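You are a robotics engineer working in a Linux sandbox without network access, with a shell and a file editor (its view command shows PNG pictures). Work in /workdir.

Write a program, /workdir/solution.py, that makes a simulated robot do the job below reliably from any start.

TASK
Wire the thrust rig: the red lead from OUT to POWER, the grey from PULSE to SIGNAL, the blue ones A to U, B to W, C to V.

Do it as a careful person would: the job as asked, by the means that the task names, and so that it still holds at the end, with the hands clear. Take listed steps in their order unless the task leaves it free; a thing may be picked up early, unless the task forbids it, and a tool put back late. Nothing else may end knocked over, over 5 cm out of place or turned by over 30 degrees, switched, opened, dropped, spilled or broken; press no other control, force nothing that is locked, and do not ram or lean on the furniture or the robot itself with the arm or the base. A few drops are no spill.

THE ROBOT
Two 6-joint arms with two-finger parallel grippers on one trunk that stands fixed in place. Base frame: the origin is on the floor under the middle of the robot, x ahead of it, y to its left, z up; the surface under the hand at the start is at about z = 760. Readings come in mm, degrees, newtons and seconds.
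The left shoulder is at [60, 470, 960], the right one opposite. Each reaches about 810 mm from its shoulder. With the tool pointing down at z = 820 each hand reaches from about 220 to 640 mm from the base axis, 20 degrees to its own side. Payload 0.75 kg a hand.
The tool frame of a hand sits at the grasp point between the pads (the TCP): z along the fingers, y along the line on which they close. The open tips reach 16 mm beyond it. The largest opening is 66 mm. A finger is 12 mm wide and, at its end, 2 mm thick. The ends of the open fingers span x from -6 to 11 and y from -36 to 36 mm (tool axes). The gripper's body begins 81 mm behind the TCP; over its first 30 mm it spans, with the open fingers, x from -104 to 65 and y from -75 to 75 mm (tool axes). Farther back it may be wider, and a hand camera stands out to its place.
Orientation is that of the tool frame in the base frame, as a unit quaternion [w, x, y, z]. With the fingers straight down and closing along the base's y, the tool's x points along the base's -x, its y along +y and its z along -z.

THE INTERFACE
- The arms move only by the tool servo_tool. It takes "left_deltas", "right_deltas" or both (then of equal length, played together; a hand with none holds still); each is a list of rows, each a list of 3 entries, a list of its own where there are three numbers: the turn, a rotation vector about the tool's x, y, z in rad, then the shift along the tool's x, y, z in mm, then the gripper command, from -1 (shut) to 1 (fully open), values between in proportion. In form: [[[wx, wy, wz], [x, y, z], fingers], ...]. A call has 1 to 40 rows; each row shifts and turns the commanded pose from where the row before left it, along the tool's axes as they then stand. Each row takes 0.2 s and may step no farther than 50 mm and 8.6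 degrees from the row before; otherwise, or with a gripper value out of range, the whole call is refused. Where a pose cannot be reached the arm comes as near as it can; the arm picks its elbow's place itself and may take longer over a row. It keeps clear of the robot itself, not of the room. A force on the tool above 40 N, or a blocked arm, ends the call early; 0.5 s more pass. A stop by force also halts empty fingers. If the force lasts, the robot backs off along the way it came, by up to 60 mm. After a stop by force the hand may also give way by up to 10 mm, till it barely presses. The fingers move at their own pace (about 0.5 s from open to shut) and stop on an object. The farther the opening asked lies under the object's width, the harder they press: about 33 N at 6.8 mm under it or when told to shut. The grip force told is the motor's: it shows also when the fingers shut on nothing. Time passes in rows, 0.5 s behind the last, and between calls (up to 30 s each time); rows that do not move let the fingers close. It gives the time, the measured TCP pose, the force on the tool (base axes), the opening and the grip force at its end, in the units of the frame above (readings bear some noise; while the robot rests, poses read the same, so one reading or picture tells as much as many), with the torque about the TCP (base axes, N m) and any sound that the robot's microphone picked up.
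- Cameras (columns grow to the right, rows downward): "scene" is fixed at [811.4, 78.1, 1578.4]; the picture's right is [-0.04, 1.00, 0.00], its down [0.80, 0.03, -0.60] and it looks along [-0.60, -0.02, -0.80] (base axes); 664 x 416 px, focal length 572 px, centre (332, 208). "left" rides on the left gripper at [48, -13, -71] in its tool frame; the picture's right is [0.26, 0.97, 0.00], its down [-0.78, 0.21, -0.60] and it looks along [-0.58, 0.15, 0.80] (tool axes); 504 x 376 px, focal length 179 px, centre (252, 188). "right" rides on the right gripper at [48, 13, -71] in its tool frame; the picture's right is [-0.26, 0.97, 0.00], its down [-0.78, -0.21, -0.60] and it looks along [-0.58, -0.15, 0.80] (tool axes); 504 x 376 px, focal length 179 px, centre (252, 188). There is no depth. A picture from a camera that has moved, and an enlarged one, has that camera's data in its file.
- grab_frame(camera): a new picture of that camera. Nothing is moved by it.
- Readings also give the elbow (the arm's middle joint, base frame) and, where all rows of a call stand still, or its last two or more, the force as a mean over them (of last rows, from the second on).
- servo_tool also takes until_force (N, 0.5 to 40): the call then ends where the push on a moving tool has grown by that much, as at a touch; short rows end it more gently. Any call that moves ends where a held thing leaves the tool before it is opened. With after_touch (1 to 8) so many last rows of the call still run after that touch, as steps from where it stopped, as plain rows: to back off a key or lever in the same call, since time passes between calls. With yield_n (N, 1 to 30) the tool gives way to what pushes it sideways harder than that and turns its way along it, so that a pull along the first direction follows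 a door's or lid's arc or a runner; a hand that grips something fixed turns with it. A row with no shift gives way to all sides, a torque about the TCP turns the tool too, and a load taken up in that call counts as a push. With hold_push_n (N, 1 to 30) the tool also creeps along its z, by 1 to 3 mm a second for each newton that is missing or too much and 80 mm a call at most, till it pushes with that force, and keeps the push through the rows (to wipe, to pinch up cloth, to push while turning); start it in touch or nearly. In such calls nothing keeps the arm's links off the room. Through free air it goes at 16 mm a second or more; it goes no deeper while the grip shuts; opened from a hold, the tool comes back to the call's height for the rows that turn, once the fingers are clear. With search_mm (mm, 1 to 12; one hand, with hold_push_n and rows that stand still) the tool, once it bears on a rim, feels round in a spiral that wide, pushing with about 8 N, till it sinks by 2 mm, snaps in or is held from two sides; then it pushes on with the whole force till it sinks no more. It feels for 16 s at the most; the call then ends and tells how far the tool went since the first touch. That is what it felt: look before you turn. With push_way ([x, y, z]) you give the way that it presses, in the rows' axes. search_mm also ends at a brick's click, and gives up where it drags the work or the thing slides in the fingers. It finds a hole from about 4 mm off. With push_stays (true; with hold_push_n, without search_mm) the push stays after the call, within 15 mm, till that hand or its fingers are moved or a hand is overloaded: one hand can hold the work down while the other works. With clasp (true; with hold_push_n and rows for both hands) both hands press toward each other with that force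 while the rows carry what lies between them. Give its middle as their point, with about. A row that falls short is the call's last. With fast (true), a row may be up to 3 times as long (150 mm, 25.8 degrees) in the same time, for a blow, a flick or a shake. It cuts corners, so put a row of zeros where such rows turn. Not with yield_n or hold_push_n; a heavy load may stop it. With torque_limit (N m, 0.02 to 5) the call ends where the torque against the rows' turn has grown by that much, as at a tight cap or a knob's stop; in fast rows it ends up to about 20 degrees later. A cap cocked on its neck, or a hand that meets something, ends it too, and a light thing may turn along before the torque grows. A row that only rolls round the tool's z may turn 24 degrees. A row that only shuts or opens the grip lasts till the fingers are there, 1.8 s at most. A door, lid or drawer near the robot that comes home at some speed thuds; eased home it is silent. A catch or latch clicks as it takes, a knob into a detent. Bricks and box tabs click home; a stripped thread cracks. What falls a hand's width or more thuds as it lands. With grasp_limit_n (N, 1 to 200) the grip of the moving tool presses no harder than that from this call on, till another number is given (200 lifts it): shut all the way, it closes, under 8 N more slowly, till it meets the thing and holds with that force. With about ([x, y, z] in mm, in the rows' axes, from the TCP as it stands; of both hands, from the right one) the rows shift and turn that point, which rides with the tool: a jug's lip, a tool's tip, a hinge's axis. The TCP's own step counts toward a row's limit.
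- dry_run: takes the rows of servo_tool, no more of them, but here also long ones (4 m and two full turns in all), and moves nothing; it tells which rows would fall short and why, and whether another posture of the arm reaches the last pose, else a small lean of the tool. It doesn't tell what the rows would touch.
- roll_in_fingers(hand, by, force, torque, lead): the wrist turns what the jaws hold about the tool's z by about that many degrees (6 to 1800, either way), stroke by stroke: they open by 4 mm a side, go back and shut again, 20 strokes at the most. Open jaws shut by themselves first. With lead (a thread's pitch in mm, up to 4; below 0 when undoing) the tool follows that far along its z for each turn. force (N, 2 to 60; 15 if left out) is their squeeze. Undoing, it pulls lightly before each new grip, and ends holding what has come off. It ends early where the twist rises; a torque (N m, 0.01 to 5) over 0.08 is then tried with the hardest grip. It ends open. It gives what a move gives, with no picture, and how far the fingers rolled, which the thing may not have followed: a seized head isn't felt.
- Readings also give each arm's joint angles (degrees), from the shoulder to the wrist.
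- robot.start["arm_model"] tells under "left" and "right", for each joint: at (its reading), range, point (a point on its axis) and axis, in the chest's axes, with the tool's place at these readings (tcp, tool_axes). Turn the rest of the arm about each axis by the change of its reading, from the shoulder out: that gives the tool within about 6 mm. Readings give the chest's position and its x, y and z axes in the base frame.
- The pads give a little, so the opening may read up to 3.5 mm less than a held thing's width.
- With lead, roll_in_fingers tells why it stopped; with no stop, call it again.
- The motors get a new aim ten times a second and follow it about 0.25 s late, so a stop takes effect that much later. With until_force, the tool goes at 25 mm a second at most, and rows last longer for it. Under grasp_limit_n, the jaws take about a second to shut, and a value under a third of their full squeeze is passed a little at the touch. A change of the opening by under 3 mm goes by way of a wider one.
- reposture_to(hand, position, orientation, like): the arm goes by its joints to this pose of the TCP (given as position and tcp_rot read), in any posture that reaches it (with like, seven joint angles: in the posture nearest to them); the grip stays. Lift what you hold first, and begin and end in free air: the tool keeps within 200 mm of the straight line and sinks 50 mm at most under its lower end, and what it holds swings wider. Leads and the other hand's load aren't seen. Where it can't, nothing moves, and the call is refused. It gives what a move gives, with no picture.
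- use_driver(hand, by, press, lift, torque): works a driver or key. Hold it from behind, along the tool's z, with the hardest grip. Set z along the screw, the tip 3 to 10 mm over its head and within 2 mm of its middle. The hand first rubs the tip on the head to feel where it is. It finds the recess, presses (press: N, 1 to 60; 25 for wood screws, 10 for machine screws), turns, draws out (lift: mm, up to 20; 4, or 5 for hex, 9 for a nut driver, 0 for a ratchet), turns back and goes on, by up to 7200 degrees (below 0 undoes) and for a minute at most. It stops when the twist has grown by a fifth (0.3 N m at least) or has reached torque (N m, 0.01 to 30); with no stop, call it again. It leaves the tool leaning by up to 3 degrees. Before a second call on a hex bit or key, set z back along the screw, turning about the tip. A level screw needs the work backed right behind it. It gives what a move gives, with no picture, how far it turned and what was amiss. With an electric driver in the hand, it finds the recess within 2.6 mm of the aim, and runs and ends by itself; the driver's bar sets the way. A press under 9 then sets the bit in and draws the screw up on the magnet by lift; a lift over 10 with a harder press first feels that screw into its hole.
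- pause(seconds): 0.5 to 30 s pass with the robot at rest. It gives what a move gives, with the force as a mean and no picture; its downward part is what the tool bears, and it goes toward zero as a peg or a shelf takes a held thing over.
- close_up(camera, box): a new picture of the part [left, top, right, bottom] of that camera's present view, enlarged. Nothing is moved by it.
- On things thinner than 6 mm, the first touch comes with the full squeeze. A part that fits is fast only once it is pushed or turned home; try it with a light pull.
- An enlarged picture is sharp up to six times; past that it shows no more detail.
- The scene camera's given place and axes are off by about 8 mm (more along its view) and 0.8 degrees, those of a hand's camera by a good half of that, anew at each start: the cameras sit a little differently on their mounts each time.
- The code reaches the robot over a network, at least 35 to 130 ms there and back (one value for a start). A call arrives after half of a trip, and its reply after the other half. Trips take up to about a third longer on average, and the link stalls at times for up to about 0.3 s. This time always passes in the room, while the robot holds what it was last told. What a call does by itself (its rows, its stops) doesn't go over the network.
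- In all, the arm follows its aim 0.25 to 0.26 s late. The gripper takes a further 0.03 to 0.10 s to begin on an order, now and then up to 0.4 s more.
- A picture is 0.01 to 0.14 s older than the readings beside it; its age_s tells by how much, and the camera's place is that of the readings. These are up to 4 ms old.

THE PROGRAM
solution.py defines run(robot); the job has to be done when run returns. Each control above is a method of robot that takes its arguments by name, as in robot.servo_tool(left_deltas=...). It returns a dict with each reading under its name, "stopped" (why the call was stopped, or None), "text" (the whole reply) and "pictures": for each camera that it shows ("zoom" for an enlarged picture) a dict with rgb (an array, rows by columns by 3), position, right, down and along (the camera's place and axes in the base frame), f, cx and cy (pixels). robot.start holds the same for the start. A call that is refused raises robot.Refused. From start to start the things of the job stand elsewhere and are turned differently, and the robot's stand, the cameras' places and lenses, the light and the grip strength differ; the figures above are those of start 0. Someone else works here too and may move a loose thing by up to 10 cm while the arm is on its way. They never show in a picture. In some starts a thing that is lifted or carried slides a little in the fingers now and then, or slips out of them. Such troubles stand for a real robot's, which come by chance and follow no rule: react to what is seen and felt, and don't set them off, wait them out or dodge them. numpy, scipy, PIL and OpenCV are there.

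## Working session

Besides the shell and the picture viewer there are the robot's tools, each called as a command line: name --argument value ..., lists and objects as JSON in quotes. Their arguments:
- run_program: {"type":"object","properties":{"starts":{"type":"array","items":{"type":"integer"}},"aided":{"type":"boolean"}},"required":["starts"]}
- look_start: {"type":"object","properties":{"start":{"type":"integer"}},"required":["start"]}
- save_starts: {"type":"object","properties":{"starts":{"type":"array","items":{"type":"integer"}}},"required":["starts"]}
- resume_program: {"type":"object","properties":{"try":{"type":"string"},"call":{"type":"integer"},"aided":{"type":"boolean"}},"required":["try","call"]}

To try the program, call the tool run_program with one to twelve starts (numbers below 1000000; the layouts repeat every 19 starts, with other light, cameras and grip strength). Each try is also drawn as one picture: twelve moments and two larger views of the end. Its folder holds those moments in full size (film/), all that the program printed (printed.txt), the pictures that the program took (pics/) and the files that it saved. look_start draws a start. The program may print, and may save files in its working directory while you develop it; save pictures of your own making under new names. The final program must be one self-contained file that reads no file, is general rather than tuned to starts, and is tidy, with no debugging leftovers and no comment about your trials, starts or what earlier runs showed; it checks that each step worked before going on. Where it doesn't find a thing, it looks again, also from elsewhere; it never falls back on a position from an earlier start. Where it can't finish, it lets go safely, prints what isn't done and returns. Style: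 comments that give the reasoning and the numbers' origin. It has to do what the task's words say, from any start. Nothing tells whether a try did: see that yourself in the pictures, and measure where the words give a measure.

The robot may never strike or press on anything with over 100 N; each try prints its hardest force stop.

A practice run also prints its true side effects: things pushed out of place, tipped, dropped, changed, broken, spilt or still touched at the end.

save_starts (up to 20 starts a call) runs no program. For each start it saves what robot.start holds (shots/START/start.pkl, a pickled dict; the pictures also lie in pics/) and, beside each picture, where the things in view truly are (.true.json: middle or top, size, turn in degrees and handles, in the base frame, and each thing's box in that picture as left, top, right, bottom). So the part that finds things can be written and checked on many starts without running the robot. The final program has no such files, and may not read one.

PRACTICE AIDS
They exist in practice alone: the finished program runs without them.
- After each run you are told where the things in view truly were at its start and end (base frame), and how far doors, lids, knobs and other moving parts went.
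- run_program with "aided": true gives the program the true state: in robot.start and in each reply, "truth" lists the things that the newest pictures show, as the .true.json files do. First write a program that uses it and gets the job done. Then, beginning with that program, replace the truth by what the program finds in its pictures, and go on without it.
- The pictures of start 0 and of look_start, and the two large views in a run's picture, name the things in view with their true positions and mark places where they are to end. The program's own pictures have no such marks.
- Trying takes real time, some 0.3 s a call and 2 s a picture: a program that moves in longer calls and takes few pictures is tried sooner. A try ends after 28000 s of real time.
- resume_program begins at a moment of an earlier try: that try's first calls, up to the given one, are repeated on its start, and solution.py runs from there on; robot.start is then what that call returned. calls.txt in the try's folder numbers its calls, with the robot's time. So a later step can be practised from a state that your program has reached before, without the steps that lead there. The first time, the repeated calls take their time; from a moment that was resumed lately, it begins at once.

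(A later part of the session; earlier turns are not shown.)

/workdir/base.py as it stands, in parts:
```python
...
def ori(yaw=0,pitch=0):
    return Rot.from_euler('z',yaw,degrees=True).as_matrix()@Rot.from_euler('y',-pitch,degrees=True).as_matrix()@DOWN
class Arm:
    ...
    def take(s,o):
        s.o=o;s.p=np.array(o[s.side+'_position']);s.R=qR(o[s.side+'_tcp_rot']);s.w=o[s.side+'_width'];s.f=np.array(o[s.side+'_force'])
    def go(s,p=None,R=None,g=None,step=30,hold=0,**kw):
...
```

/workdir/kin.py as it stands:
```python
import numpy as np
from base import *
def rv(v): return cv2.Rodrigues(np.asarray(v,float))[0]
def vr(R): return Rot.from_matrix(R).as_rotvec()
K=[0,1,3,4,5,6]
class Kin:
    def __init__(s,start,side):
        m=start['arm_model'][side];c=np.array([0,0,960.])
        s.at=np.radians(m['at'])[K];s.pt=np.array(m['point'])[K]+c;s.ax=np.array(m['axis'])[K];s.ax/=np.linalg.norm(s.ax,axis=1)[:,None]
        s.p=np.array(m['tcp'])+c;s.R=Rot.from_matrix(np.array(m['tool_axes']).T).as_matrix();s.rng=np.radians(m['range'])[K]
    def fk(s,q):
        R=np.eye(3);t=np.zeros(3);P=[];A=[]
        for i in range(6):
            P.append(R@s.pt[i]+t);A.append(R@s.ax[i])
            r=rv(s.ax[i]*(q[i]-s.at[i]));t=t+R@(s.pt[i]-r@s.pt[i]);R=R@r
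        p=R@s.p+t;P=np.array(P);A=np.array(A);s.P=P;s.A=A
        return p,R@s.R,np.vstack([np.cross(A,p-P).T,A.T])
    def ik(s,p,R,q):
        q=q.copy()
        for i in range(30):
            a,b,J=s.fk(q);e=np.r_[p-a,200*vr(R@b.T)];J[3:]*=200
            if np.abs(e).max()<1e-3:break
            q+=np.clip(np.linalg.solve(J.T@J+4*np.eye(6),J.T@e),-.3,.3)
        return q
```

```bash
cd /workdir; cat > fitk.py <<'EOF'
import pickle,sys,numpy as np
from kin import *
np.set_printoptions(precision=2,suppress=True,linewidth=200)
def skew(v):return np.array([[0,-v[2],v[1]],[v[2],0,-v[0]],[-v[1],v[0],0]])
for run in sys.argv[1:]:
  d=pickle.load(open(run+'/data.pkl','rb'));D=d['D'];b=pickle.load(open(run+'/ba.pkl','rb'))
  for sd in('left','right'):
    k=Kin(d['start'],sd);F={n:[] for n in('gauge','eye','off','grav','sgn','dir','gain','ecc')};Y=[];qp=k.at
    for i,e in enumerate(D):
        if e['side']!=sd:continue
        o=e['o'];q=np.radians(o[sd+'_joint angles'])[K];dq=q-qp;qp=q
        if b['cnt'][i]<55:continue
        p,R,J=k.fk(q);c=b['C0'][i];Jc=np.vstack([np.cross(k.A,c-k.P).T,k.A.T*180/np.pi])*np.pi/180
        Y.append(np.r_[b['C'][i]-c,np.degrees(vr(b['R'][i]@b['R0'][i].T))])
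        F['gauge'].append(np.block([[np.eye(3),-skew(c-[350,0,900])*np.pi/180,(c-[350,0,900])[:,None]/100],[np.zeros((3,3)),np.eye(3),np.zeros((3,1))]]))
        F['eye'].append(np.kron(np.eye(2),R));F['off'].append(Jc)
        M=[(1,.8,(k.P[1]+k.P[2])/2),(2,.7,(k.P[2]+k.P[4])/2),(5,1.0,p-R[:,2]*120-R[:,0]*10)]
        tau=np.array([sum(np.cross(x-k.P[j],[0,0,-9.8*m])@k.A[j] for l,m,x in M if l>=j) for j in range(6)])/1000
        F['grav'].append(Jc*tau);F['sgn'].append(Jc*np.tanh(tau/0.1));F['dir'].append(Jc*np.sign(dq));F['gain'].append(Jc*(q-k.at));F['ecc'].append(np.hstack([Jc*np.sin(q),Jc*np.cos(q),Jc*np.sin(2*q),Jc*np.cos(2*q)]))
    Y=np.array(Y);print(run,sd,len(Y),'raw',Y.mean(0),Y.std(0))
    W=np.tile([1,1,1,4,4,4],len(Y))
    for use in(['off'],['off','grav'],['off','grav','sgn'],['off','grav','dir'],['off','grav','gain'],['off','grav','ecc'],['off','grav','sgn','dir','gain']):
        use=['gauge','eye']+use;A=np.hstack([np.vstack(F[u]) for u in use]);w=W*1.
        for _ in range(4):
            x=np.linalg.solve((A.T*w**2)@A+0.1*np.eye(A.shape[1]),(A.T*w**2)@Y.ravel());r=(A@x-Y.ravel());w=W/np.sqrt(1+(r*W/2)**2)
        print('  ',use[2:],np.median(abs(r.reshape(-1,6)),0)*1.48)
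    j=0
    for u in use:n=F[u][0].shape[1];print('      ',u,x[j:j+n]);j+=n
EOF
python3 fitk.py runs/004_start7 runs/004_start16
```

```text
runs/004_start7 left 54 raw [ 5.77 -1.24 -0.73 -0.23  1.11  1.77] [2.46 3.76 1.98 0.21 0.45 0.25]
   ['off'] [0.3  0.26 0.32 0.03 0.05 0.05]
   ['off', 'grav'] [0.3  0.22 0.31 0.04 0.05 0.04]
   ['off', 'grav', 'sgn'] [0.32 0.23 0.3  0.04 0.05 0.04]
   ['off', 'grav', 'dir'] [0.3  0.23 0.32 0.04 0.04 0.04]
   ['off', 'grav', 'gain'] [0.31 0.17 0.25 0.04 0.02 0.03]
   ['off', 'grav', 'ecc'] [0.25 0.21 0.29 0.04 0.04 0.03]
   ['off', 'grav', 'sgn', 'dir', 'gain'] [0.33 0.18 0.3  0.03 0.03 0.03]
       gauge [-1.1   1.87 -2.55  0.83  0.26  0.04  0.67]
       eye [-4.64 -2.5   2.63  0.54  0.14  1.12]
       off [-0.5   0.2  -0.13  1.07  0.34  2.03]
       grav [ 0.    0.   -0.06  0.47  0.5   0.01]
       sgn [ 0.    0.2  -0.13 -0.05 -0.03  0.15]
       dir [-0.   -0.   -0.    0.01  0.01 -0.01]
       gain [-0.2  -0.11 -0.07  0.04  0.09 -0.06]
runs/004_start7 right 52 raw [-6.17  0.58  1.09 -0.35 -1.6   5.08] [5.23 4.29 2.52 0.63 1.13 0.43]
   ['off'] [0.2  0.43 0.68 0.07 0.13 0.05]
   ['off', 'grav'] [0.24 0.39 0.64 0.08 0.13 0.04]
   ['off', 'grav', 'sgn'] [0.22 0.4  0.63 0.07 0.12 0.05]
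   ['off', 'grav', 'dir'] [0.26 0.37 0.64 0.08 0.13 0.06]
   ['off', 'grav', 'gain'] [0.36 0.45 0.45 0.05 0.08 0.05]
   ['off', 'grav', 'ecc'] [0.33 0.35 0.36 0.07 0.09 0.05]
   ['off', 'grav', 'sgn', 'dir', 'gain'] [0.39 0.46 0.44 0.06 0.08 0.04]
       gauge [-0.87 -1.14 -2.95  0.99  0.55 -0.32 -0.22]
       eye [ 2.71 -1.53 -8.05  0.38 -0.37 -1.05]
       off [ 1.09  0.4  -0.48 -1.8  -0.42 -2.82]
       grav [ 0.   -0.09  0.07  0.65  1.05  0.03]
       sgn [ 0.    0.4  -0.48  0.12  0.02  0.28]
       dir [ 0.   -0.    0.    0.01 -0.   -0.  ]
       gain [-0.09  0.89  0.52  0.28  0.66 -0.1 ]
runs/004_start16 left 51 raw [ 2.02 -0.2  -0.24 -2.69  1.07  2.99] [2.24 4.19 2.34 0.5  0.7  0.69]
   ['off'] [0.34 0.29 0.38 0.06 0.04 0.06]
   ['off', 'grav'] [0.31 0.27 0.37 0.05 0.06 0.05]
   ['off', 'grav', 'sgn'] [0.29 0.26 0.36 0.05 0.06 0.05]
   ['off', 'grav', 'dir'] [0.31 0.28 0.36 0.06 0.06 0.05]
   ['off', 'grav', 'gain'] [0.27 0.28 0.38 0.07 0.06 0.04]
   ['off', 'grav', 'ecc'] [0.3  0.24 0.34 0.05 0.06 0.03]
   ['off', 'grav', 'sgn', 'dir', 'gain'] [0.29 0.27 0.39 0.06 0.05 0.04]
       gauge [-4.72  7.68 -1.64  0.86  0.29  0.01  1.38]
       eye [-5.84 -0.64  6.1  -0.16  0.24 -0.11]
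       off [-0.14  0.3  -0.03  2.58 -2.07  1.99]
       grav [ 0.   -0.08 -0.04  0.46 -0.28 -0.01]
       sgn [ 0.    0.3  -0.03 -0.1  -0.01  0.05]
       dir [-0.01  0.01  0.   -0.   -0.   -0.01]
       gain [-0.09  0.04 -0.39  0.13 -0.15  0.01]
runs/004_start16 right 38 raw [-1.13 -0.54  0.62  2.26 -1.35  2.32] [2.36 2.87 1.4  0.98 2.95 1.44]
   ['off'] [0.49 0.36 0.43 0.03 0.05 0.12]
   ['off', 'grav'] [0.58 0.39 0.45 0.04 0.04 0.06]
   ['off', 'grav', 'sgn'] [0.58 0.39 0.41 0.05 0.04 0.06]
   ['off', 'grav', 'dir'] [0.54 0.39 0.5  0.04 0.04 0.07]
   ['off', 'grav', 'gain'] [0.46 0.33 0.44 0.04 0.06 0.04]
   ['off', 'grav', 'ecc'] [0.5  0.26 0.39 0.03 0.06 0.03]
   ['off', 'grav', 'sgn', 'dir', 'gain'] [0.45 0.36 0.48 0.04 0.06 0.05]
       gauge [-1.02 -1.55  2.6   1.05 -0.12 -1.08  0.47]
       eye [-4.36 -1.94 -0.53 -0.07  0.25 -3.12]
       off [-0.58  0.29 -0.11  2.73 -1.27 -3.46]
       grav [ 0.   -0.06  0.07  0.09  0.24  0.01]
       sgn [ 0.    0.29 -0.11 -0.05 -0.06  0.15]
       dir [-0.01  0.01  0.01  0.02 -0.02 -0.  ]
       gain [ 0.08  0.53  0.1  -0.09  0.02 -0.02]
```

```bash
cd /workdir; cat > ortho.py <<'EOF'
import pickle,sys,numpy as np
from kin import *
np.set_printoptions(precision=2,suppress=True,linewidth=200)
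def skew(v):return np.array([[0,-v[2],v[1]],[v[2],0,-v[0]],[-v[1],v[0],0]])
run=sys.argv[1]
d=pickle.load(open(run+'/data.pkl','rb'));D=d['D'];b=pickle.load(open(run+'/ba.pkl','rb'))
A=[];Y=[];ok=[]
for i,e in enumerate(D):
    sd=e['side'];k=Kin(d['start'],sd);q=np.radians(e['o'][sd+'_joint angles'])[K]
    p,R,J=k.fk(q);c=b['C0'][i];Jc=np.vstack([np.cross(k.A,c-k.P).T,k.A.T*180/np.pi])*np.pi/180
    Y.append(np.r_[b['C'][i]-c,np.degrees(vr(b['R'][i]@b['R0'][i].T))])
    G=np.block([[np.eye(3),-skew(c-[350,0,900])*np.pi/180,(c-[350,0,900])[:,None]/100],[np.zeros((3,3)),np.eye(3),np.zeros((3,1))]])
    M=[(1,.8,(k.P[1]+k.P[2])/2),(2,.7,(k.P[2]+k.P[4])/2),(5,1.0,p-R[:,2]*120-R[:,0]*10)]
    tau=np.array([sum(np.cross(x-k.P[j],[0,0,-9.8*m])@k.A[j] for l,m,x in M if l>=j) for j in range(6)])/1000
    a=np.hstack([np.kron(np.diag([3,.3]),R),Jc*[.5,.5,.5,2,2,2],Jc*tau*[0,.1,.1,.5,.5,0]]);A.append(np.hstack([G*20,a*(sd=='left'),a*(sd=='right')]));ok.append(b['cnt'][i]>55)
A=np.array(A);Y=np.array(Y);W=(np.array(ok)[:,None]*[2,2,2,10,10,10]).ravel();a=A.reshape(-1,A.shape[2])
x=np.linalg.solve((a.T*W**2)@a+np.eye(a.shape[1]),(a.T*W**2)@Y.ravel());g=x[:7]*20;print(g,x[7:].reshape(2,-1))
Rg=rv(np.radians(g[3:6]));fix=lambda X:(X-[350,0,900]-g[:3])@Rg/(1+g[6]/100)+[350,0,900]
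C=fix(b['C']);R=Rg.T@b['R'];X=fix(b['X'])
pickle.dump(dict(C=C,R=R),open(run+'/poses.pkl','wb'))
m=(X[:,0]>400)&(X[:,0]<520)&(X[:,2]>775)&(X[:,2]<818)&(abs(X[:,1])<330);F=X[m]
best=0
for _ in range(500):
    c=np.polyfit(*F[np.random.choice(len(F),2,False)][:,[1,0]].T,1);n=abs(np.polyval(c,F[:,1])-F[:,0])<1.5
    if n.sum()>best:best=n.sum();cc=np.polyfit(F[n,1],F[n,0],1)
print(cc,best,len(F))
def ortho(P,nrm):
    S=[];Wt=[]
    for i,e in enumerate(D):
        if not ok[i]:continue
        Yc=(P-C[i])@R[i];z=np.maximum(Yc[...,2:],1);u=(Yc[...,:2]/z*179.4*1.004+[251.5,187.5]).astype(np.float32)
        v=C[i]-P;dist=np.linalg.norm(v,axis=2)
        w=cv2.remap(mask[e['side']],u,None,0)*np.maximum(v@nrm/dist,0)**3/dist**6
        S.append(cv2.remap(e['pic']['rgb'],u,None,cv2.INTER_CUBIC)*w[...,None]);Wt.append(w);S=[sum(S)];Wt=[sum(Wt)]
    return (S[0]/(Wt[0][...,None]+1e-30)).astype(np.uint8)[...,::-1]
mask={sd:cv2.erode((np.percentile(np.array([e['pic']['rgb'].max(2) for e in D if e['side']==sd]),85,axis=0)>105).astype(np.uint8),np.ones((11,11))) for sd in('left','right')}
y,z=np.meshgrid(350-np.arange(1400)/2,900-np.arange(300)/2)
a=ortho(np.stack([np.polyval(cc,y),y,z],2),np.array([-1,0,0]))
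y,xx=np.meshgrid(350-np.arange(1400)/2,580-np.arange(300)/2)
t=ortho(np.stack([xx,y,y*0+822],2),np.array([0,0,1]))
cv2.imwrite('v/o.png',np.vstack([t,a]))
EOF
python3 ortho.py runs/004_start16; cp v/o.png v/o2.png; python3 ortho.py runs/004_start7; python3 -c "
import cv2,numpy as np;cv2.imwrite('v/o.png',np.vstack([cv2.imread('v/o.png'),cv2.imread('v/o2.png')]))"
```

```text
[-6.91  5.76 -1.07  0.9   0.16 -0.23  1.35] [[-1.99 -0.1   2.27 -0.54  1.05  0.03 -0.95  0.64 -1.01  1.33 -1.01  1.    0.   -0.45  0.55 -0.35 -0.13  0.  ]
 [-1.78 -0.01 -0.22 -0.05  0.68 -0.54 -2.88 -1.12  0.32  1.35 -0.69 -3.18  0.    0.18  0.99 -0.9   0.15  0.  ]]
[  0.01 475.59] 122 175
[-1.93  2.27 -4.63  0.99  0.47 -0.01  0.36] [[-1.62 -1.16  0.93  1.76  0.39  0.09 -1.02  0.27 -0.84  0.53  0.16  0.47  0.    0.02 -0.37  0.02  0.47  0.  ]
 [ 0.8  -0.24 -3.02  1.32 -0.68 -0.29  1.63 -0.07 -0.19 -0.85 -0.41 -1.86  0.   -0.01 -0.1  -0.13  0.23  0.  ]]
[ -0.   471.77] 153 218
```

View /workdir/v/o.png

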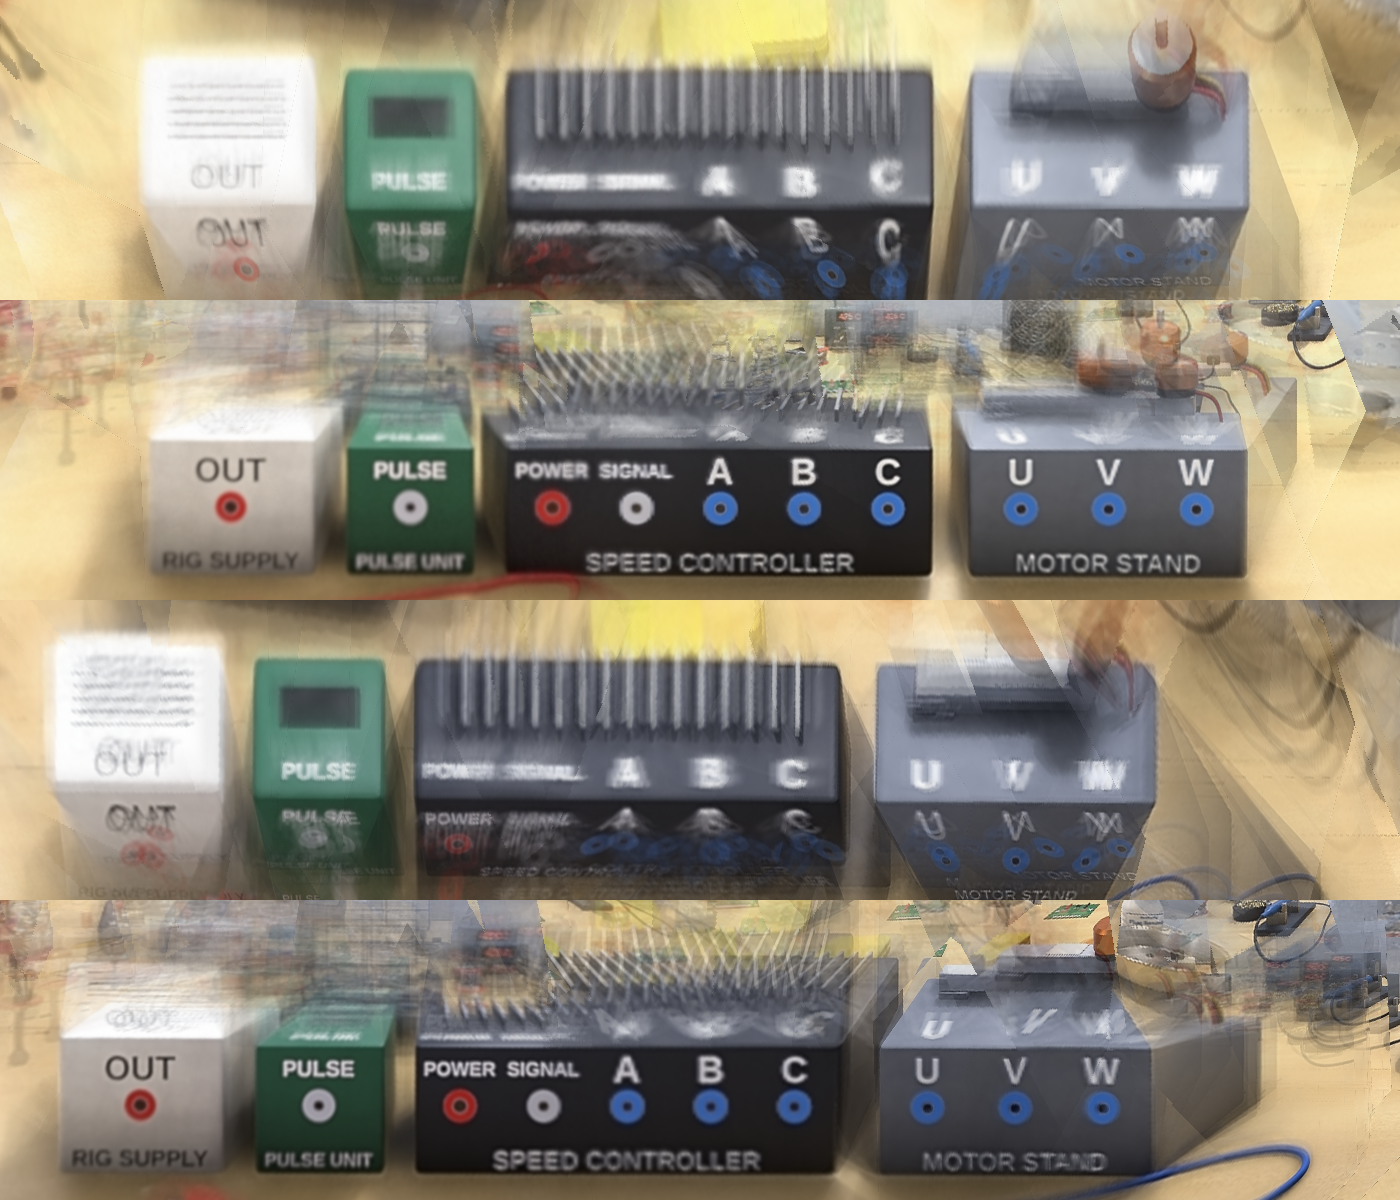

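```bash
cd /workdir; (cat base.py; grep -v "^from base" kin.py) > solution.py; cat >> solution.py <<'EOF'
def run(robot):
    a=Arm(robot,'left');b=Arm(robot,'right');k=Kin(robot.start,'left');L=[]
    b.go([250,-380,1050])
    a.go([420,150,840],ori(0,25))
    q=np.radians(a.o['left_joint angles'])[K];qc=k.ik(a.cp,a.cR,q)
    def rec(tag):
        q=np.radians(a.o['left_joint angles'])[K];L.append((tag,a.o['clock'],qc.copy(),q,k.ik(a.p,a.R,q),a.f,a.o['left_ft_torque'],a.p,a.cp))
    rec('0')
    for sg,n in((-1,14),(1,22),(-1,22)):
        for i in range(n):
            qc=qc+sg*np.radians([.06,.15,-.1,.1,.1,.1]);p,R,J=k.fk(qc);a.go(p,R);rec('step')
    for i in range(4):
        a.take(robot.pause(seconds=3));rec('pause')
    for i in range(4):
        a.take(b.go(b.cp+[0,0,10]));rec('other')
    for i in range(3):
        a.go();rec('zero')
    pickle.dump(L,open('L.pkl','wb'))
    print('\n'*60)
EOF
sed -i "s/^        print(s.side,'t'.*/        pass/" solution.py
```

```text
(no output)
```

run_program --starts '[7]' --aided true

```text
start 7: the program ran to its end; ended at 71 s after 71 calls; force stops 0; side effects: none; picture: runs/005_start7/film.png
truly, at the start (base frame, mm): red rig lead middle [440.0, 114.0, 762.0]; red rig plug middle [389.0, 199.0, 766.0], turned 133.0 degrees; red rig plug middle [423.0, 220.0, 766.0], turned 113.0 degrees; grey rig lead middle [273.0, 118.0, 762.0]; grey rig plug middle [309.0, 219.0, 766.0], turned -56.0 degrees; grey rig plug middle [343.0, 198.0, 766.0], turned -20.0 degrees; blue rig lead middle [363.0, -65.0, 763.0]; blue rig plug middle [357.0, 39.0, 766.0], turned 112.0 degrees; blue rig plug middle [389.0, 15.0, 766.0], turned 20.0 degrees; blue rig lead middle [360.0, -152.0, 763.0];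 blue rig plug middle [306.0, -59.0, 766.0], turned 106.0 degrees; blue rig plug middle [345.0, -55.0, 766.0], turned 91.0 degrees; blue rig lead middle [310.0, -284.0, 762.0]; blue rig plug middle [307.0, -178.0, 766.0], turned 64.0 degrees; blue rig plug middle [346.0, -185.0, 766.0], turned 69.0 degrees; sponge middle [625.0, -25.0, 769.0]
truly, at the end (base frame, mm): red rig lead middle [440.0, 114.0, 762.0]; red rig plug middle [389.0, 199.0, 766.0], turned 133.0 degrees; red rig plug middle [423.0, 220.0, 766.0], turned 113.0 degrees; grey rig lead middle [273.0, 118.0, 762.0]; grey rig plug middle [309.0, 219.0, 766.0], turned -56.0 degrees; grey rig plug middle [343.0, 198.0, 766.0], turned -20.0 degrees; blue rig lead middle [363.0, -65.0, 763.0]; blue rig plug middle [357.0, 39.0, 766.0], turned 112.0 degrees; blue rig plug middle [389.0, 15.0, 766.0], turned 20.0 degrees; blue rig lead middle [360.0, -152.0, 763.0]; blue rig plug middle [306.0, -59.0, 766.0], turned 106.0 degrees; blue rig plug middle [345.0, -55.0, 766.0], turned 91.0 degrees; blue rig lead middle [310.0, -284.0, 762.0]; blue rig plug middle [307.0, -178.0, 766.0], turned 64.0 degrees; blue rig plug middle [346.0, -185.0, 766.0], turned 69.0 degrees; transmitter bind button middle [674.0, 107.0, 802.0], slid to -0.0 (shut 0.0, open 2.0)
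truly, parts that move: transmitter bind button slides from 0 (shut) to 2 (open) mm: -0 at the start, -0 to -0 on the way, -0 at the end
```

```bash
cd /workdir; python3 - <<'EOF'
import pickle,numpy as np,glob
np.set_printoptions(precision=2,suppress=True,linewidth=200)
L=pickle.load(open(sorted(glob.glob('runs/*/L.pkl'))[-1],'rb'))
for i,(tag,t,qc,q,qm,f,tq,p,cp) in enumerate(L):
    if i<37 or i>56:print(tag[0],np.degrees(qc-qm),p,f)
EOF
```

```text
0 [-0.32  0.99  0.2  -0.95 -0.41  0.64] [418.1 146.1 848.3] [ 1.2 -2.8  5.4]
s [-0.19  0.59  0.2  -0.66 -0.2   0.34] [419.5 147.4 846.2] [-1.  -0.4  3.8]
s [-0.16  0.37  0.45 -0.89 -0.55  0.59] [420.  148.1 846.1] [-2.3  1.3  3.3]
s [-0.1   0.2   0.52 -0.94 -0.31  0.51] [421. 148. 846.] [ 1.6 -2.8  3.5]
s [-0.14  0.06  0.53 -0.18 -0.38 -0.21] [422.4 149.1 846.4] [ 4.1 -4.3  3.8]
s [-0.17 -0.04  0.33 -0.24 -0.08 -0.09] [421.9 149.3 845.5] [ 4.  -6.2  1.1]
s [-0.27 -0.24  0.47 -0.26 -0.29 -0.26] [421.8 149.4 845.3] [ 2.4 -5.   0.7]
s [-0.17 -0.37  0.52 -0.58 -0.29  0.16] [422.2 150.1 845.1] [ 1.1 -1.8 -1.5]
s [-0.21 -0.52  0.46 -0.62 -0.2   0.21] [422.  150.4 844.4] [ 6.4 -8.  -0.4]
s [-0.   -0.63  0.33 -0.85 -0.04  0.5 ] [422.6 152.2 843.6] [ 6.8 -8.4 -1.5]
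s [ 0.02 -0.77  0.26 -0.78 -0.19  0.34] [422.6 153.8 842.9] [ 6.5 -9.8 -2.7]
s [-0.04 -0.92  0.16 -0.26 -0.22  0.33] [423.  155.  842.4] [ 8.6 -9.8 -1.4]
s [-0.1  -1.11  0.37 -0.51 -0.52  0.4 ] [422.9 155.1 842.4] [ 7.1 -7.9 -3. ]
s [-0.16 -1.25  0.47 -0.62 -0.64  0.31] [422.9 155.1 842.5] [ 2.9 -3.4 -5.6]
s [-0.22 -1.35  0.21 -0.25 -0.29 -0.29] [422.8 155.6 841.7] [  9.3 -12.1  -4.6]
s [-0.14 -1.2   0.11 -0.16 -0.16 -0.04] [422.9 155.6 841.7] [  9.  -10.4  -4.3]
s [-0.09 -0.97 -0.13 -0.65  0.09  0.44] [421.4 155.2 841.2] [ 0.8 -1.1 -6.8]
s [-0.03 -0.8  -0.22 -0.57  0.16  0.56] [421.4 155.2 841.4] [ 3.4 -3.2 -3.8]
s [ 0.06 -0.65 -0.27 -0.66  0.09  0.41] [421.3 155.6 841.4] [-0.1  1.2 -3.9]
s [ 0.1  -0.51 -0.3  -0.34  0.01  0.14] [421.7 155.9 841.8] [-2.3  3.3 -4.1]
s [ 0.16 -0.34 -0.35 -0.28  0.06  0.29] [421.8 155.8 842.1] [-2.   2.8 -3.6]
s [ 0.11 -0.19 -0.44 -0.07 -0.05  0.01] [421.2 155.8 842.2] [-4.2  7.5 -2.8]
s [ 0.12 -0.07 -0.46  0.01 -0.02  0.1 ] [421.1 155.3 842.3] [-4.2  8.6 -1.5]
s [ 0.23  0.09 -0.33 -0.71  0.05  0.65] [420.8 154.  842.8] [-5.7  7.3 -1.5]
s [ 0.31  0.28 -0.49 -0.49  0.32  0.65] [421.1 153.9 843. ] [-3.8  6.9  0.6]
s [ 0.26  0.4  -0.26 -0.45 -0.06  0.48] [421.2 153.2 844.2] [-8.3  9.7  0.2]
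s [ 0.14  0.56 -0.41 -0.17  0.13  0.13] [420.5 152.2 844.2] [-1.9  3.5  2.4]
s [ 0.08  0.69 -0.47 -0.12  0.29  0.25] [419.9 151.  844.2] [-7.   9.4  2. ]
s [-0.04  0.46 -0.01 -0.37 -0.34  0.26] [419.3 149.9 843.3] [-3.1  2.2  2.3]
s [-0.    0.62 -0.22 -0.2   0.17  0.07] [419.3 149.  843.1] [-6.1  5.7  4. ]
s [ 0.07  0.54 -0.18 -0.31  0.08  0.47] [419.  149.2 841.6] [-7.   9.1  2.1]
s [ 0.13  0.68 -0.24 -0.23  0.15  0.59] [419.1 149.1 841.7] [-5.7  8.4  2.8]
s [ 0.06  0.57 -0.33 -0.13  0.07  0.21] [417.9 149.3 839.5] [-8.5  9.9  2.2]
s [ 0.03  0.62 -0.28 -0.19  0.03  0.25] [417.4 148.5 839.2] [-8.6 10.8  2.1]
s [-0.07  0.64 -0.21 -0.23 -0.03  0.22] [416.6 147.3 838.8] [-8.3 10.2  2.3]
s [ 0.04  0.6  -0.27 -0.81  0.17  0.81] [415.6 146.9 836.9] [-7.4 10.4  1.9]
s [ 0.09  0.61 -0.27 -0.62  0.22  0.37] [415.8 146.8 836.2] [-6.4  9.5  2.2]
s [-0.23 -1.38  0.09 -0.57 -0.05 -0.02] [421.4 154.8 839.8] [ 6.6 -9.1 -7. ]
s [-0.14 -1.5   0.21 -0.74 -0.14  0.1 ] [422.3 155.5 840.1] [ 5.7 -9.2 -6.5]
p [-0.12 -1.35  0.1  -0.61 -0.1   0.14] [422.4 155.9 840.9] [ 5.7 -8.1 -5.6]
p [-0.09 -1.27  0.1  -0.72 -0.08  0.14] [422.5 155.8 841.5] [ 4.  -6.9 -5.9]
p [-0.06 -1.19  0.1  -0.78 -0.14  0.24] [422.6 156.  842.1] [ 5.  -5.8 -6. ]
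p [-0.02 -1.11  0.12 -0.86 -0.21  0.37] [422.8 156.2 842.8] [ 4.3 -3.9 -5.5]
o [-0.03 -1.1   0.15 -0.86 -0.26  0.26] [422.8 156.2 842.9] [ 3.4 -5.7 -4.7]
o [ 0.   -1.04  0.08 -0.93 -0.14  0.32] [422.8 156.2 843.1] [ 2.9 -4.3 -4.6]
o [ 0.   -1.03  0.08 -0.94 -0.15  0.33] [422.8 156.2 843.2] [ 3.5 -5.3 -4.1]
o [ 0.02 -1.03  0.1  -0.95 -0.17  0.36] [422.9 156.2 843.3] [ 3.9 -4.9 -5.7]
z [-0.02 -0.98  0.05 -0.77 -0.14  0.18] [422.9 156.2 843.6] [ 3.9 -3.9 -4.7]
z [-0.02 -0.96  0.05 -0.78 -0.15  0.2 ] [422.9 156.2 843.7] [ 4.4 -4.9 -4.8]
z [-0.02 -0.97  0.09 -0.8  -0.18  0.22] [423.  156.1 843.8] [ 3.2 -4.8 -4.9]
```

```bash
cd /workdir; python3 - <<'EOF'
import pickle,numpy as np
from kin import *
np.set_printoptions(precision=2,suppress=True,linewidth=200)
for s in (7,16):
  d=pickle.load(open(f'runs/004_start{s}/data.pkl','rb'))
  E=[]
  for i,e in enumerate(d['D']):
    if not 61<=i<90: continue
    sd=e['side'];o=e['o'];k=Kin(d['start'],sd);q=np.radians(o[sd+'_joint angles'])[K]
    p,R,J=k.fk(q);qc=k.ik(e['cp'],e['cR'],q);J[:3]/=1000
    E.append((J,qc-q,np.array(o[sd+'_mean force']),np.array(o[sd+'_ft_torque'])))
  ee=np.degrees([e[1] for e in E]);print(np.percentile(ee,[10,25,75,90],axis=0))
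  for lam in (0,.01,.03,.1,.3,1):
    A=[];Y=[]
    for J,e,F,T in E:
        M=np.linalg.solve(J@J.T+np.diag([0,0,0,1,1,1])*(lam if lam else 1e6),J)[:3]
        A.append(np.c_[M*e,M]);Y.append(F)
    A=np.vstack(A);Y=np.concatenate(Y);x=np.linalg.lstsq(A,Y,rcond=None)[0];print(lam,x,np.std(A@x-Y))
EOF
```

```text
[[-0.16 -1.38 -0.82 -0.93 -0.2   0.04]
 [-0.07 -1.14 -0.63 -0.55  0.07  0.08]
 [ 0.16  0.85  0.2  -0.05  0.38  0.58]
 [ 0.28  0.97  0.39  0.17  0.52  0.95]]
0 [   -9.46   -56.61  -664.17    10.33   -38.28 95822.03    -0.67     1.15    -2.08     1.3      1.85 -2226.9 ] 2.9924448331773776
0.01 [ -37.25 -134.55 -182.04   33.29   54.66   -2.87    0.17    0.2    -0.24   -0.07   -0.44   -0.18] 2.094382270649291
0.03 [ -45.27 -133.75 -194.45   40.68   42.95   -0.95    0.29    0.16   -0.3    -0.14   -0.46   -0.3 ] 2.0876459899588653
0.1 [ -59.48 -130.45 -234.     47.94    3.06   10.94    0.5     0.05   -0.47   -0.25   -0.49   -0.55] 2.1133753754222835
0.3 [ -70.22 -120.27 -323.6    25.47  -73.92   31.45    0.7     0.03   -0.64   -0.72   -0.36   -0.82] 2.2573380404036647
1 [ -62.42  -95.05 -477.69  -26.68  -94.16   38.25    0.59    0.42   -0.81   -1.53    0.06   -0.2 ] 2.593450951086668
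[[-0.25 -1.15 -0.79 -1.09  0.04 -0.23]
 [-0.22 -0.81 -0.57 -0.44  0.16  0.02]
 [ 0.02  0.9  -0.06 -0.03  0.38  0.37]
 [ 0.15  1.    0.12  0.16  0.56  0.8 ]]
0 [    47.71    -82.5    -714.11    187.28   -487.1  125904.79     -2.25      3.04     -6.29      6.24      8.28  -2601.93] 4.268640275649457
0.01 [ -57.81 -156.26 -214.      1.3   126.28   14.13   -1.68    0.9    -0.23    1.38   -0.62    1.6 ] 3.085018093790718
0.03 [ -78.29 -156.58 -224.79   -2.53  121.84   24.77   -1.6     1.2     0.01    1.18   -0.31    1.46] 3.1666759669789215
0.1 [-132.71 -156.41 -255.29  -13.76   95.71   59.95   -1.32    2.16    0.69    0.6     0.83    1.05] 3.427346818397475
0.3 [-213.63 -151.99 -315.57   -9.34  -38.53  142.9    -0.85    4.1     1.38    0.11    4.03    0.22] 3.855514306248867
1 [-200.19 -130.04 -467.03   89.25 -357.61  266.75   -0.97    4.99   -1.14    2.07    8.13   -1.19] 4.082824137077118
```

```bash
cd /workdir; (cat base.py; grep -v "^from base" kin.py) > solution.py; cat >> solution.py <<'EOF'
def run(robot):
    np.set_printoptions(precision=2,suppress=True,linewidth=200)
    a=Arm(robot,'left');b=Arm(robot,'right');k=Kin(robot.start,'left');L=[]
    b.go([250,-380,1050])
    a.go([440,190,850],ori(0,30),g=0)
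    a.go([440,190,812],ori(0,30),hold=3)
    def rec():
        q=np.radians(a.o['left_joint angles'])[K];qc=k.ik(a.cp,a.cR,q);p,R,J=k.fk(q);J[:3]/=1000
        F=np.r_[a.o['left_mean force'],a.o['left_ft_torque']]
        L.append((J,qc-q,F));print(a.p,np.degrees(qc-q),F)
    for i in range(9):
        a.go(a.cp+[7,0,0],hold=4);rec()
    q=np.radians(a.o['left_joint angles'])[K];qc=k.ik(a.cp,a.cR,q)
    for j in range(6):
        for s in(1,-1):
            p,R,J=k.fk(qc+np.eye(6)[j]*s*np.radians([.5,.6,.3,1,1,2][j]));a.go(p,R,hold=6);rec()
    a.go([420,190,850])
    pickle.dump(L,open('L.pkl','wb'))
EOF
sed -i "s/^        print(s.side,'t'.*/        pass/" solution.py
```

```text
(no output)
```

run_program --starts '[7]' --aided true

```text
start 7: the program ran to its end; ended at 45 s after 25 calls; force stops 3, the hardest at 40 N; side effects: none; picture: runs/006_start7/film.png
truly, at the start (base frame, mm): red rig lead middle [440.0, 114.0, 762.0]; red rig plug middle [389.0, 199.0, 766.0], turned 133.0 degrees; red rig plug middle [423.0, 220.0, 766.0], turned 113.0 degrees; grey rig lead middle [273.0, 118.0, 762.0]; grey rig plug middle [309.0, 219.0, 766.0], turned -56.0 degrees; grey rig plug middle [343.0, 198.0, 766.0], turned -20.0 degrees; blue rig lead middle [363.0, -65.0, 763.0]; blue rig plug middle [357.0, 39.0, 766.0], turned 112.0 degrees; blue rig plug middle [389.0, 15.0, 766.0], turned 20.0 degrees; blue rig lead middle [360.0, -152.0, 763.0]; blue rig plug middle [306.0, -59.0, 766.0], turned 106.0 degrees; blue rig plug middle [345.0, -55.0, 766.0], turned 91.0 degrees; blue rig lead middle [310.0, -284.0, 762.0]; blue rig plug middle [307.0, -178.0, 766.0], turned 64.0 degrees; blue rig plug middle [346.0, -185.0, 766.0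], turned 69.0 degrees; sponge middle [625.0, -25.0, 769.0]
truly, at the end (base frame, mm): red rig lead middle [440.0, 114.0, 762.0]; red rig plug middle [389.0, 199.0, 766.0], turned 133.0 degrees; red rig plug middle [423.0, 220.0, 766.0], turned 113.0 degrees; grey rig lead middle [273.0, 118.0, 762.0]; grey rig plug middle [309.0, 219.0, 766.0], turned -56.0 degrees; grey rig plug middle [343.0, 198.0, 766.0], turned -20.0 degrees; blue rig lead middle [363.0, -65.0, 763.0]; blue rig plug middle [357.0, 39.0, 766.0], turned 112.0 degrees; blue rig plug middle [389.0, 15.0, 766.0], turned 20.0 degrees; blue rig lead middle [360.0, -152.0, 763.0]; blue rig plug middle [306.0, -59.0, 766.0], turned 106.0 degrees; blue rig plug middle [345.0, -55.0, 766.0], turned 91.0 degrees; blue rig lead middle [310.0, -284.0, 762.0]; blue rig plug middle [307.0, -178.0, 766.0], turned 64.0 degrees; blue rig plug middle [346.0, -185.0, 766.0], turned 69.0 degrees; fourth motor middle [605.0, 378.0, 834.0], turned to 0.0 degrees (shut 0.0, open 360.0)
truly, parts that move: fourth motor turns from 0 (shut) to 360 (open) degrees: 0 at the start, 0 to 0 on the way, 0 at the end; transmitter bind button slides from 0 (shut) to 2 (open) mm: -0 at the start, -0 to -0 on the way, -0 at the end
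[445.2 189.9 815.2] [-0.13  0.68 -0.26 -0.81 -0.2   0.64] [-9.11  7.55  3.58  0.25  0.    0.08]
[451.8 189.1 815. ] [-0.22  0.55 -0.24 -0.74 -0.1   0.38] [-9.62  7.82  3.68  0.12 -0.03  0.03]
[458.9 188.6 815.3] [-0.19  0.63 -0.25 -0.76  0.02  0.52] [-9.69  8.44  3.1  -0.13 -0.09 -0.1 ]
[461.6 187.7 815.5] [-0.54  0.93 -0.58 -1.47 -0.43  0.56] [-21.73  13.18   8.39  -0.18  -0.11  -0.15]
[461.8 185.1 814.7] [-1.38  1.14 -1.05 -1.86 -0.85 -0.09] [-33.15  16.96  15.45   0.17   0.09   0.13]
[462.3 185.1 814.3] [-1.81  1.76 -1.84 -2.44 -1.24 -0.45] [-20.78  12.42   3.62  -0.19  -0.16  -0.14]
[462.3 184.  814.3] [-2.52  2.2  -2.66 -2.52 -1.7  -1.29] [-31.47  17.06   9.35   0.01   0.04   0.05]
[462.4 183.9 814.3] [-2.91  2.96 -3.92 -2.39 -1.54 -1.63] [-18.24  11.47   3.85  -0.18  -0.24  -0.28]
[462.5 183.6 814.3] [-3.49  3.53 -4.81 -2.77 -2.14 -1.95] [-32.8   18.35  10.56  -0.34  -0.28  -0.27]
[460.8 181.1 814.3] [-3.29  3.53 -4.81 -2.77 -1.94 -1.95] [ 2.09 -1.47  0.71  0.2   0.12  0.15]
[461.7 181.8 814.3] [-4.09  3.53 -4.91 -2.77 -1.64 -1.95] [ 1.29 -7.12  1.79 -0.27 -0.02 -0.08]
[461.2 181.9 814. ] [-3.69  4.13 -4.81 -2.97 -1.84 -1.65] [-5.52  4.38  1.85 -0.23 -0.18 -0.16]
[462.  182.7 814.4] [-3.69  2.93 -4.91 -2.47 -1.94 -1.95] [ 3.76 -3.8  -2.99 -0.05  0.04  0.04]
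[461.6 182.9 814.2] [-3.59  3.53 -4.61 -2.57 -1.94 -1.95] [ 2.36 -2.44 -0.37 -0.02 -0.06 -0.06]
[461.6 182.5 814.3] [-3.59  3.53 -5.11 -2.87 -1.94 -1.75] [-6.8   5.92 -0.89 -0.18 -0.14 -0.12]
[460.9 182.  813.8] [-3.59  3.53 -4.81 -2.37 -1.94 -1.85] [ 3.06 -3.55  0.15  0.28  0.1   0.08]
[462.  182.5 814.3] [-3.79  3.53 -5.01 -2.47 -1.74 -2.35] [ 0.54 -3.18  0.7   0.1   0.17  0.14]
[461.1 186.3 813.5] [-3.69  3.53 -5.01 -2.07 -1.74 -1.95] [-3.36  3.54 -1.01 -0.21 -0.18 -0.22]
[462.1 181.8 813.9] [-3.59  3.53 -5.01 -2.47 -2.44 -2.05] [-2.31  0.51  1.21  0.26  0.05  0.1 ]
[461.4 183.3 813.7] [-3.59  3.53 -5.01 -2.77 -1.84 -1.75] [-3.27  3.17 -0.26 -0.18  0.01 -0.01]
[461.9 183.5 814. ] [-3.59  3.53 -5.01 -2.47 -1.94 -1.85] [-0.3  -0.31 -0.26  0.25  0.15  0.09]
```

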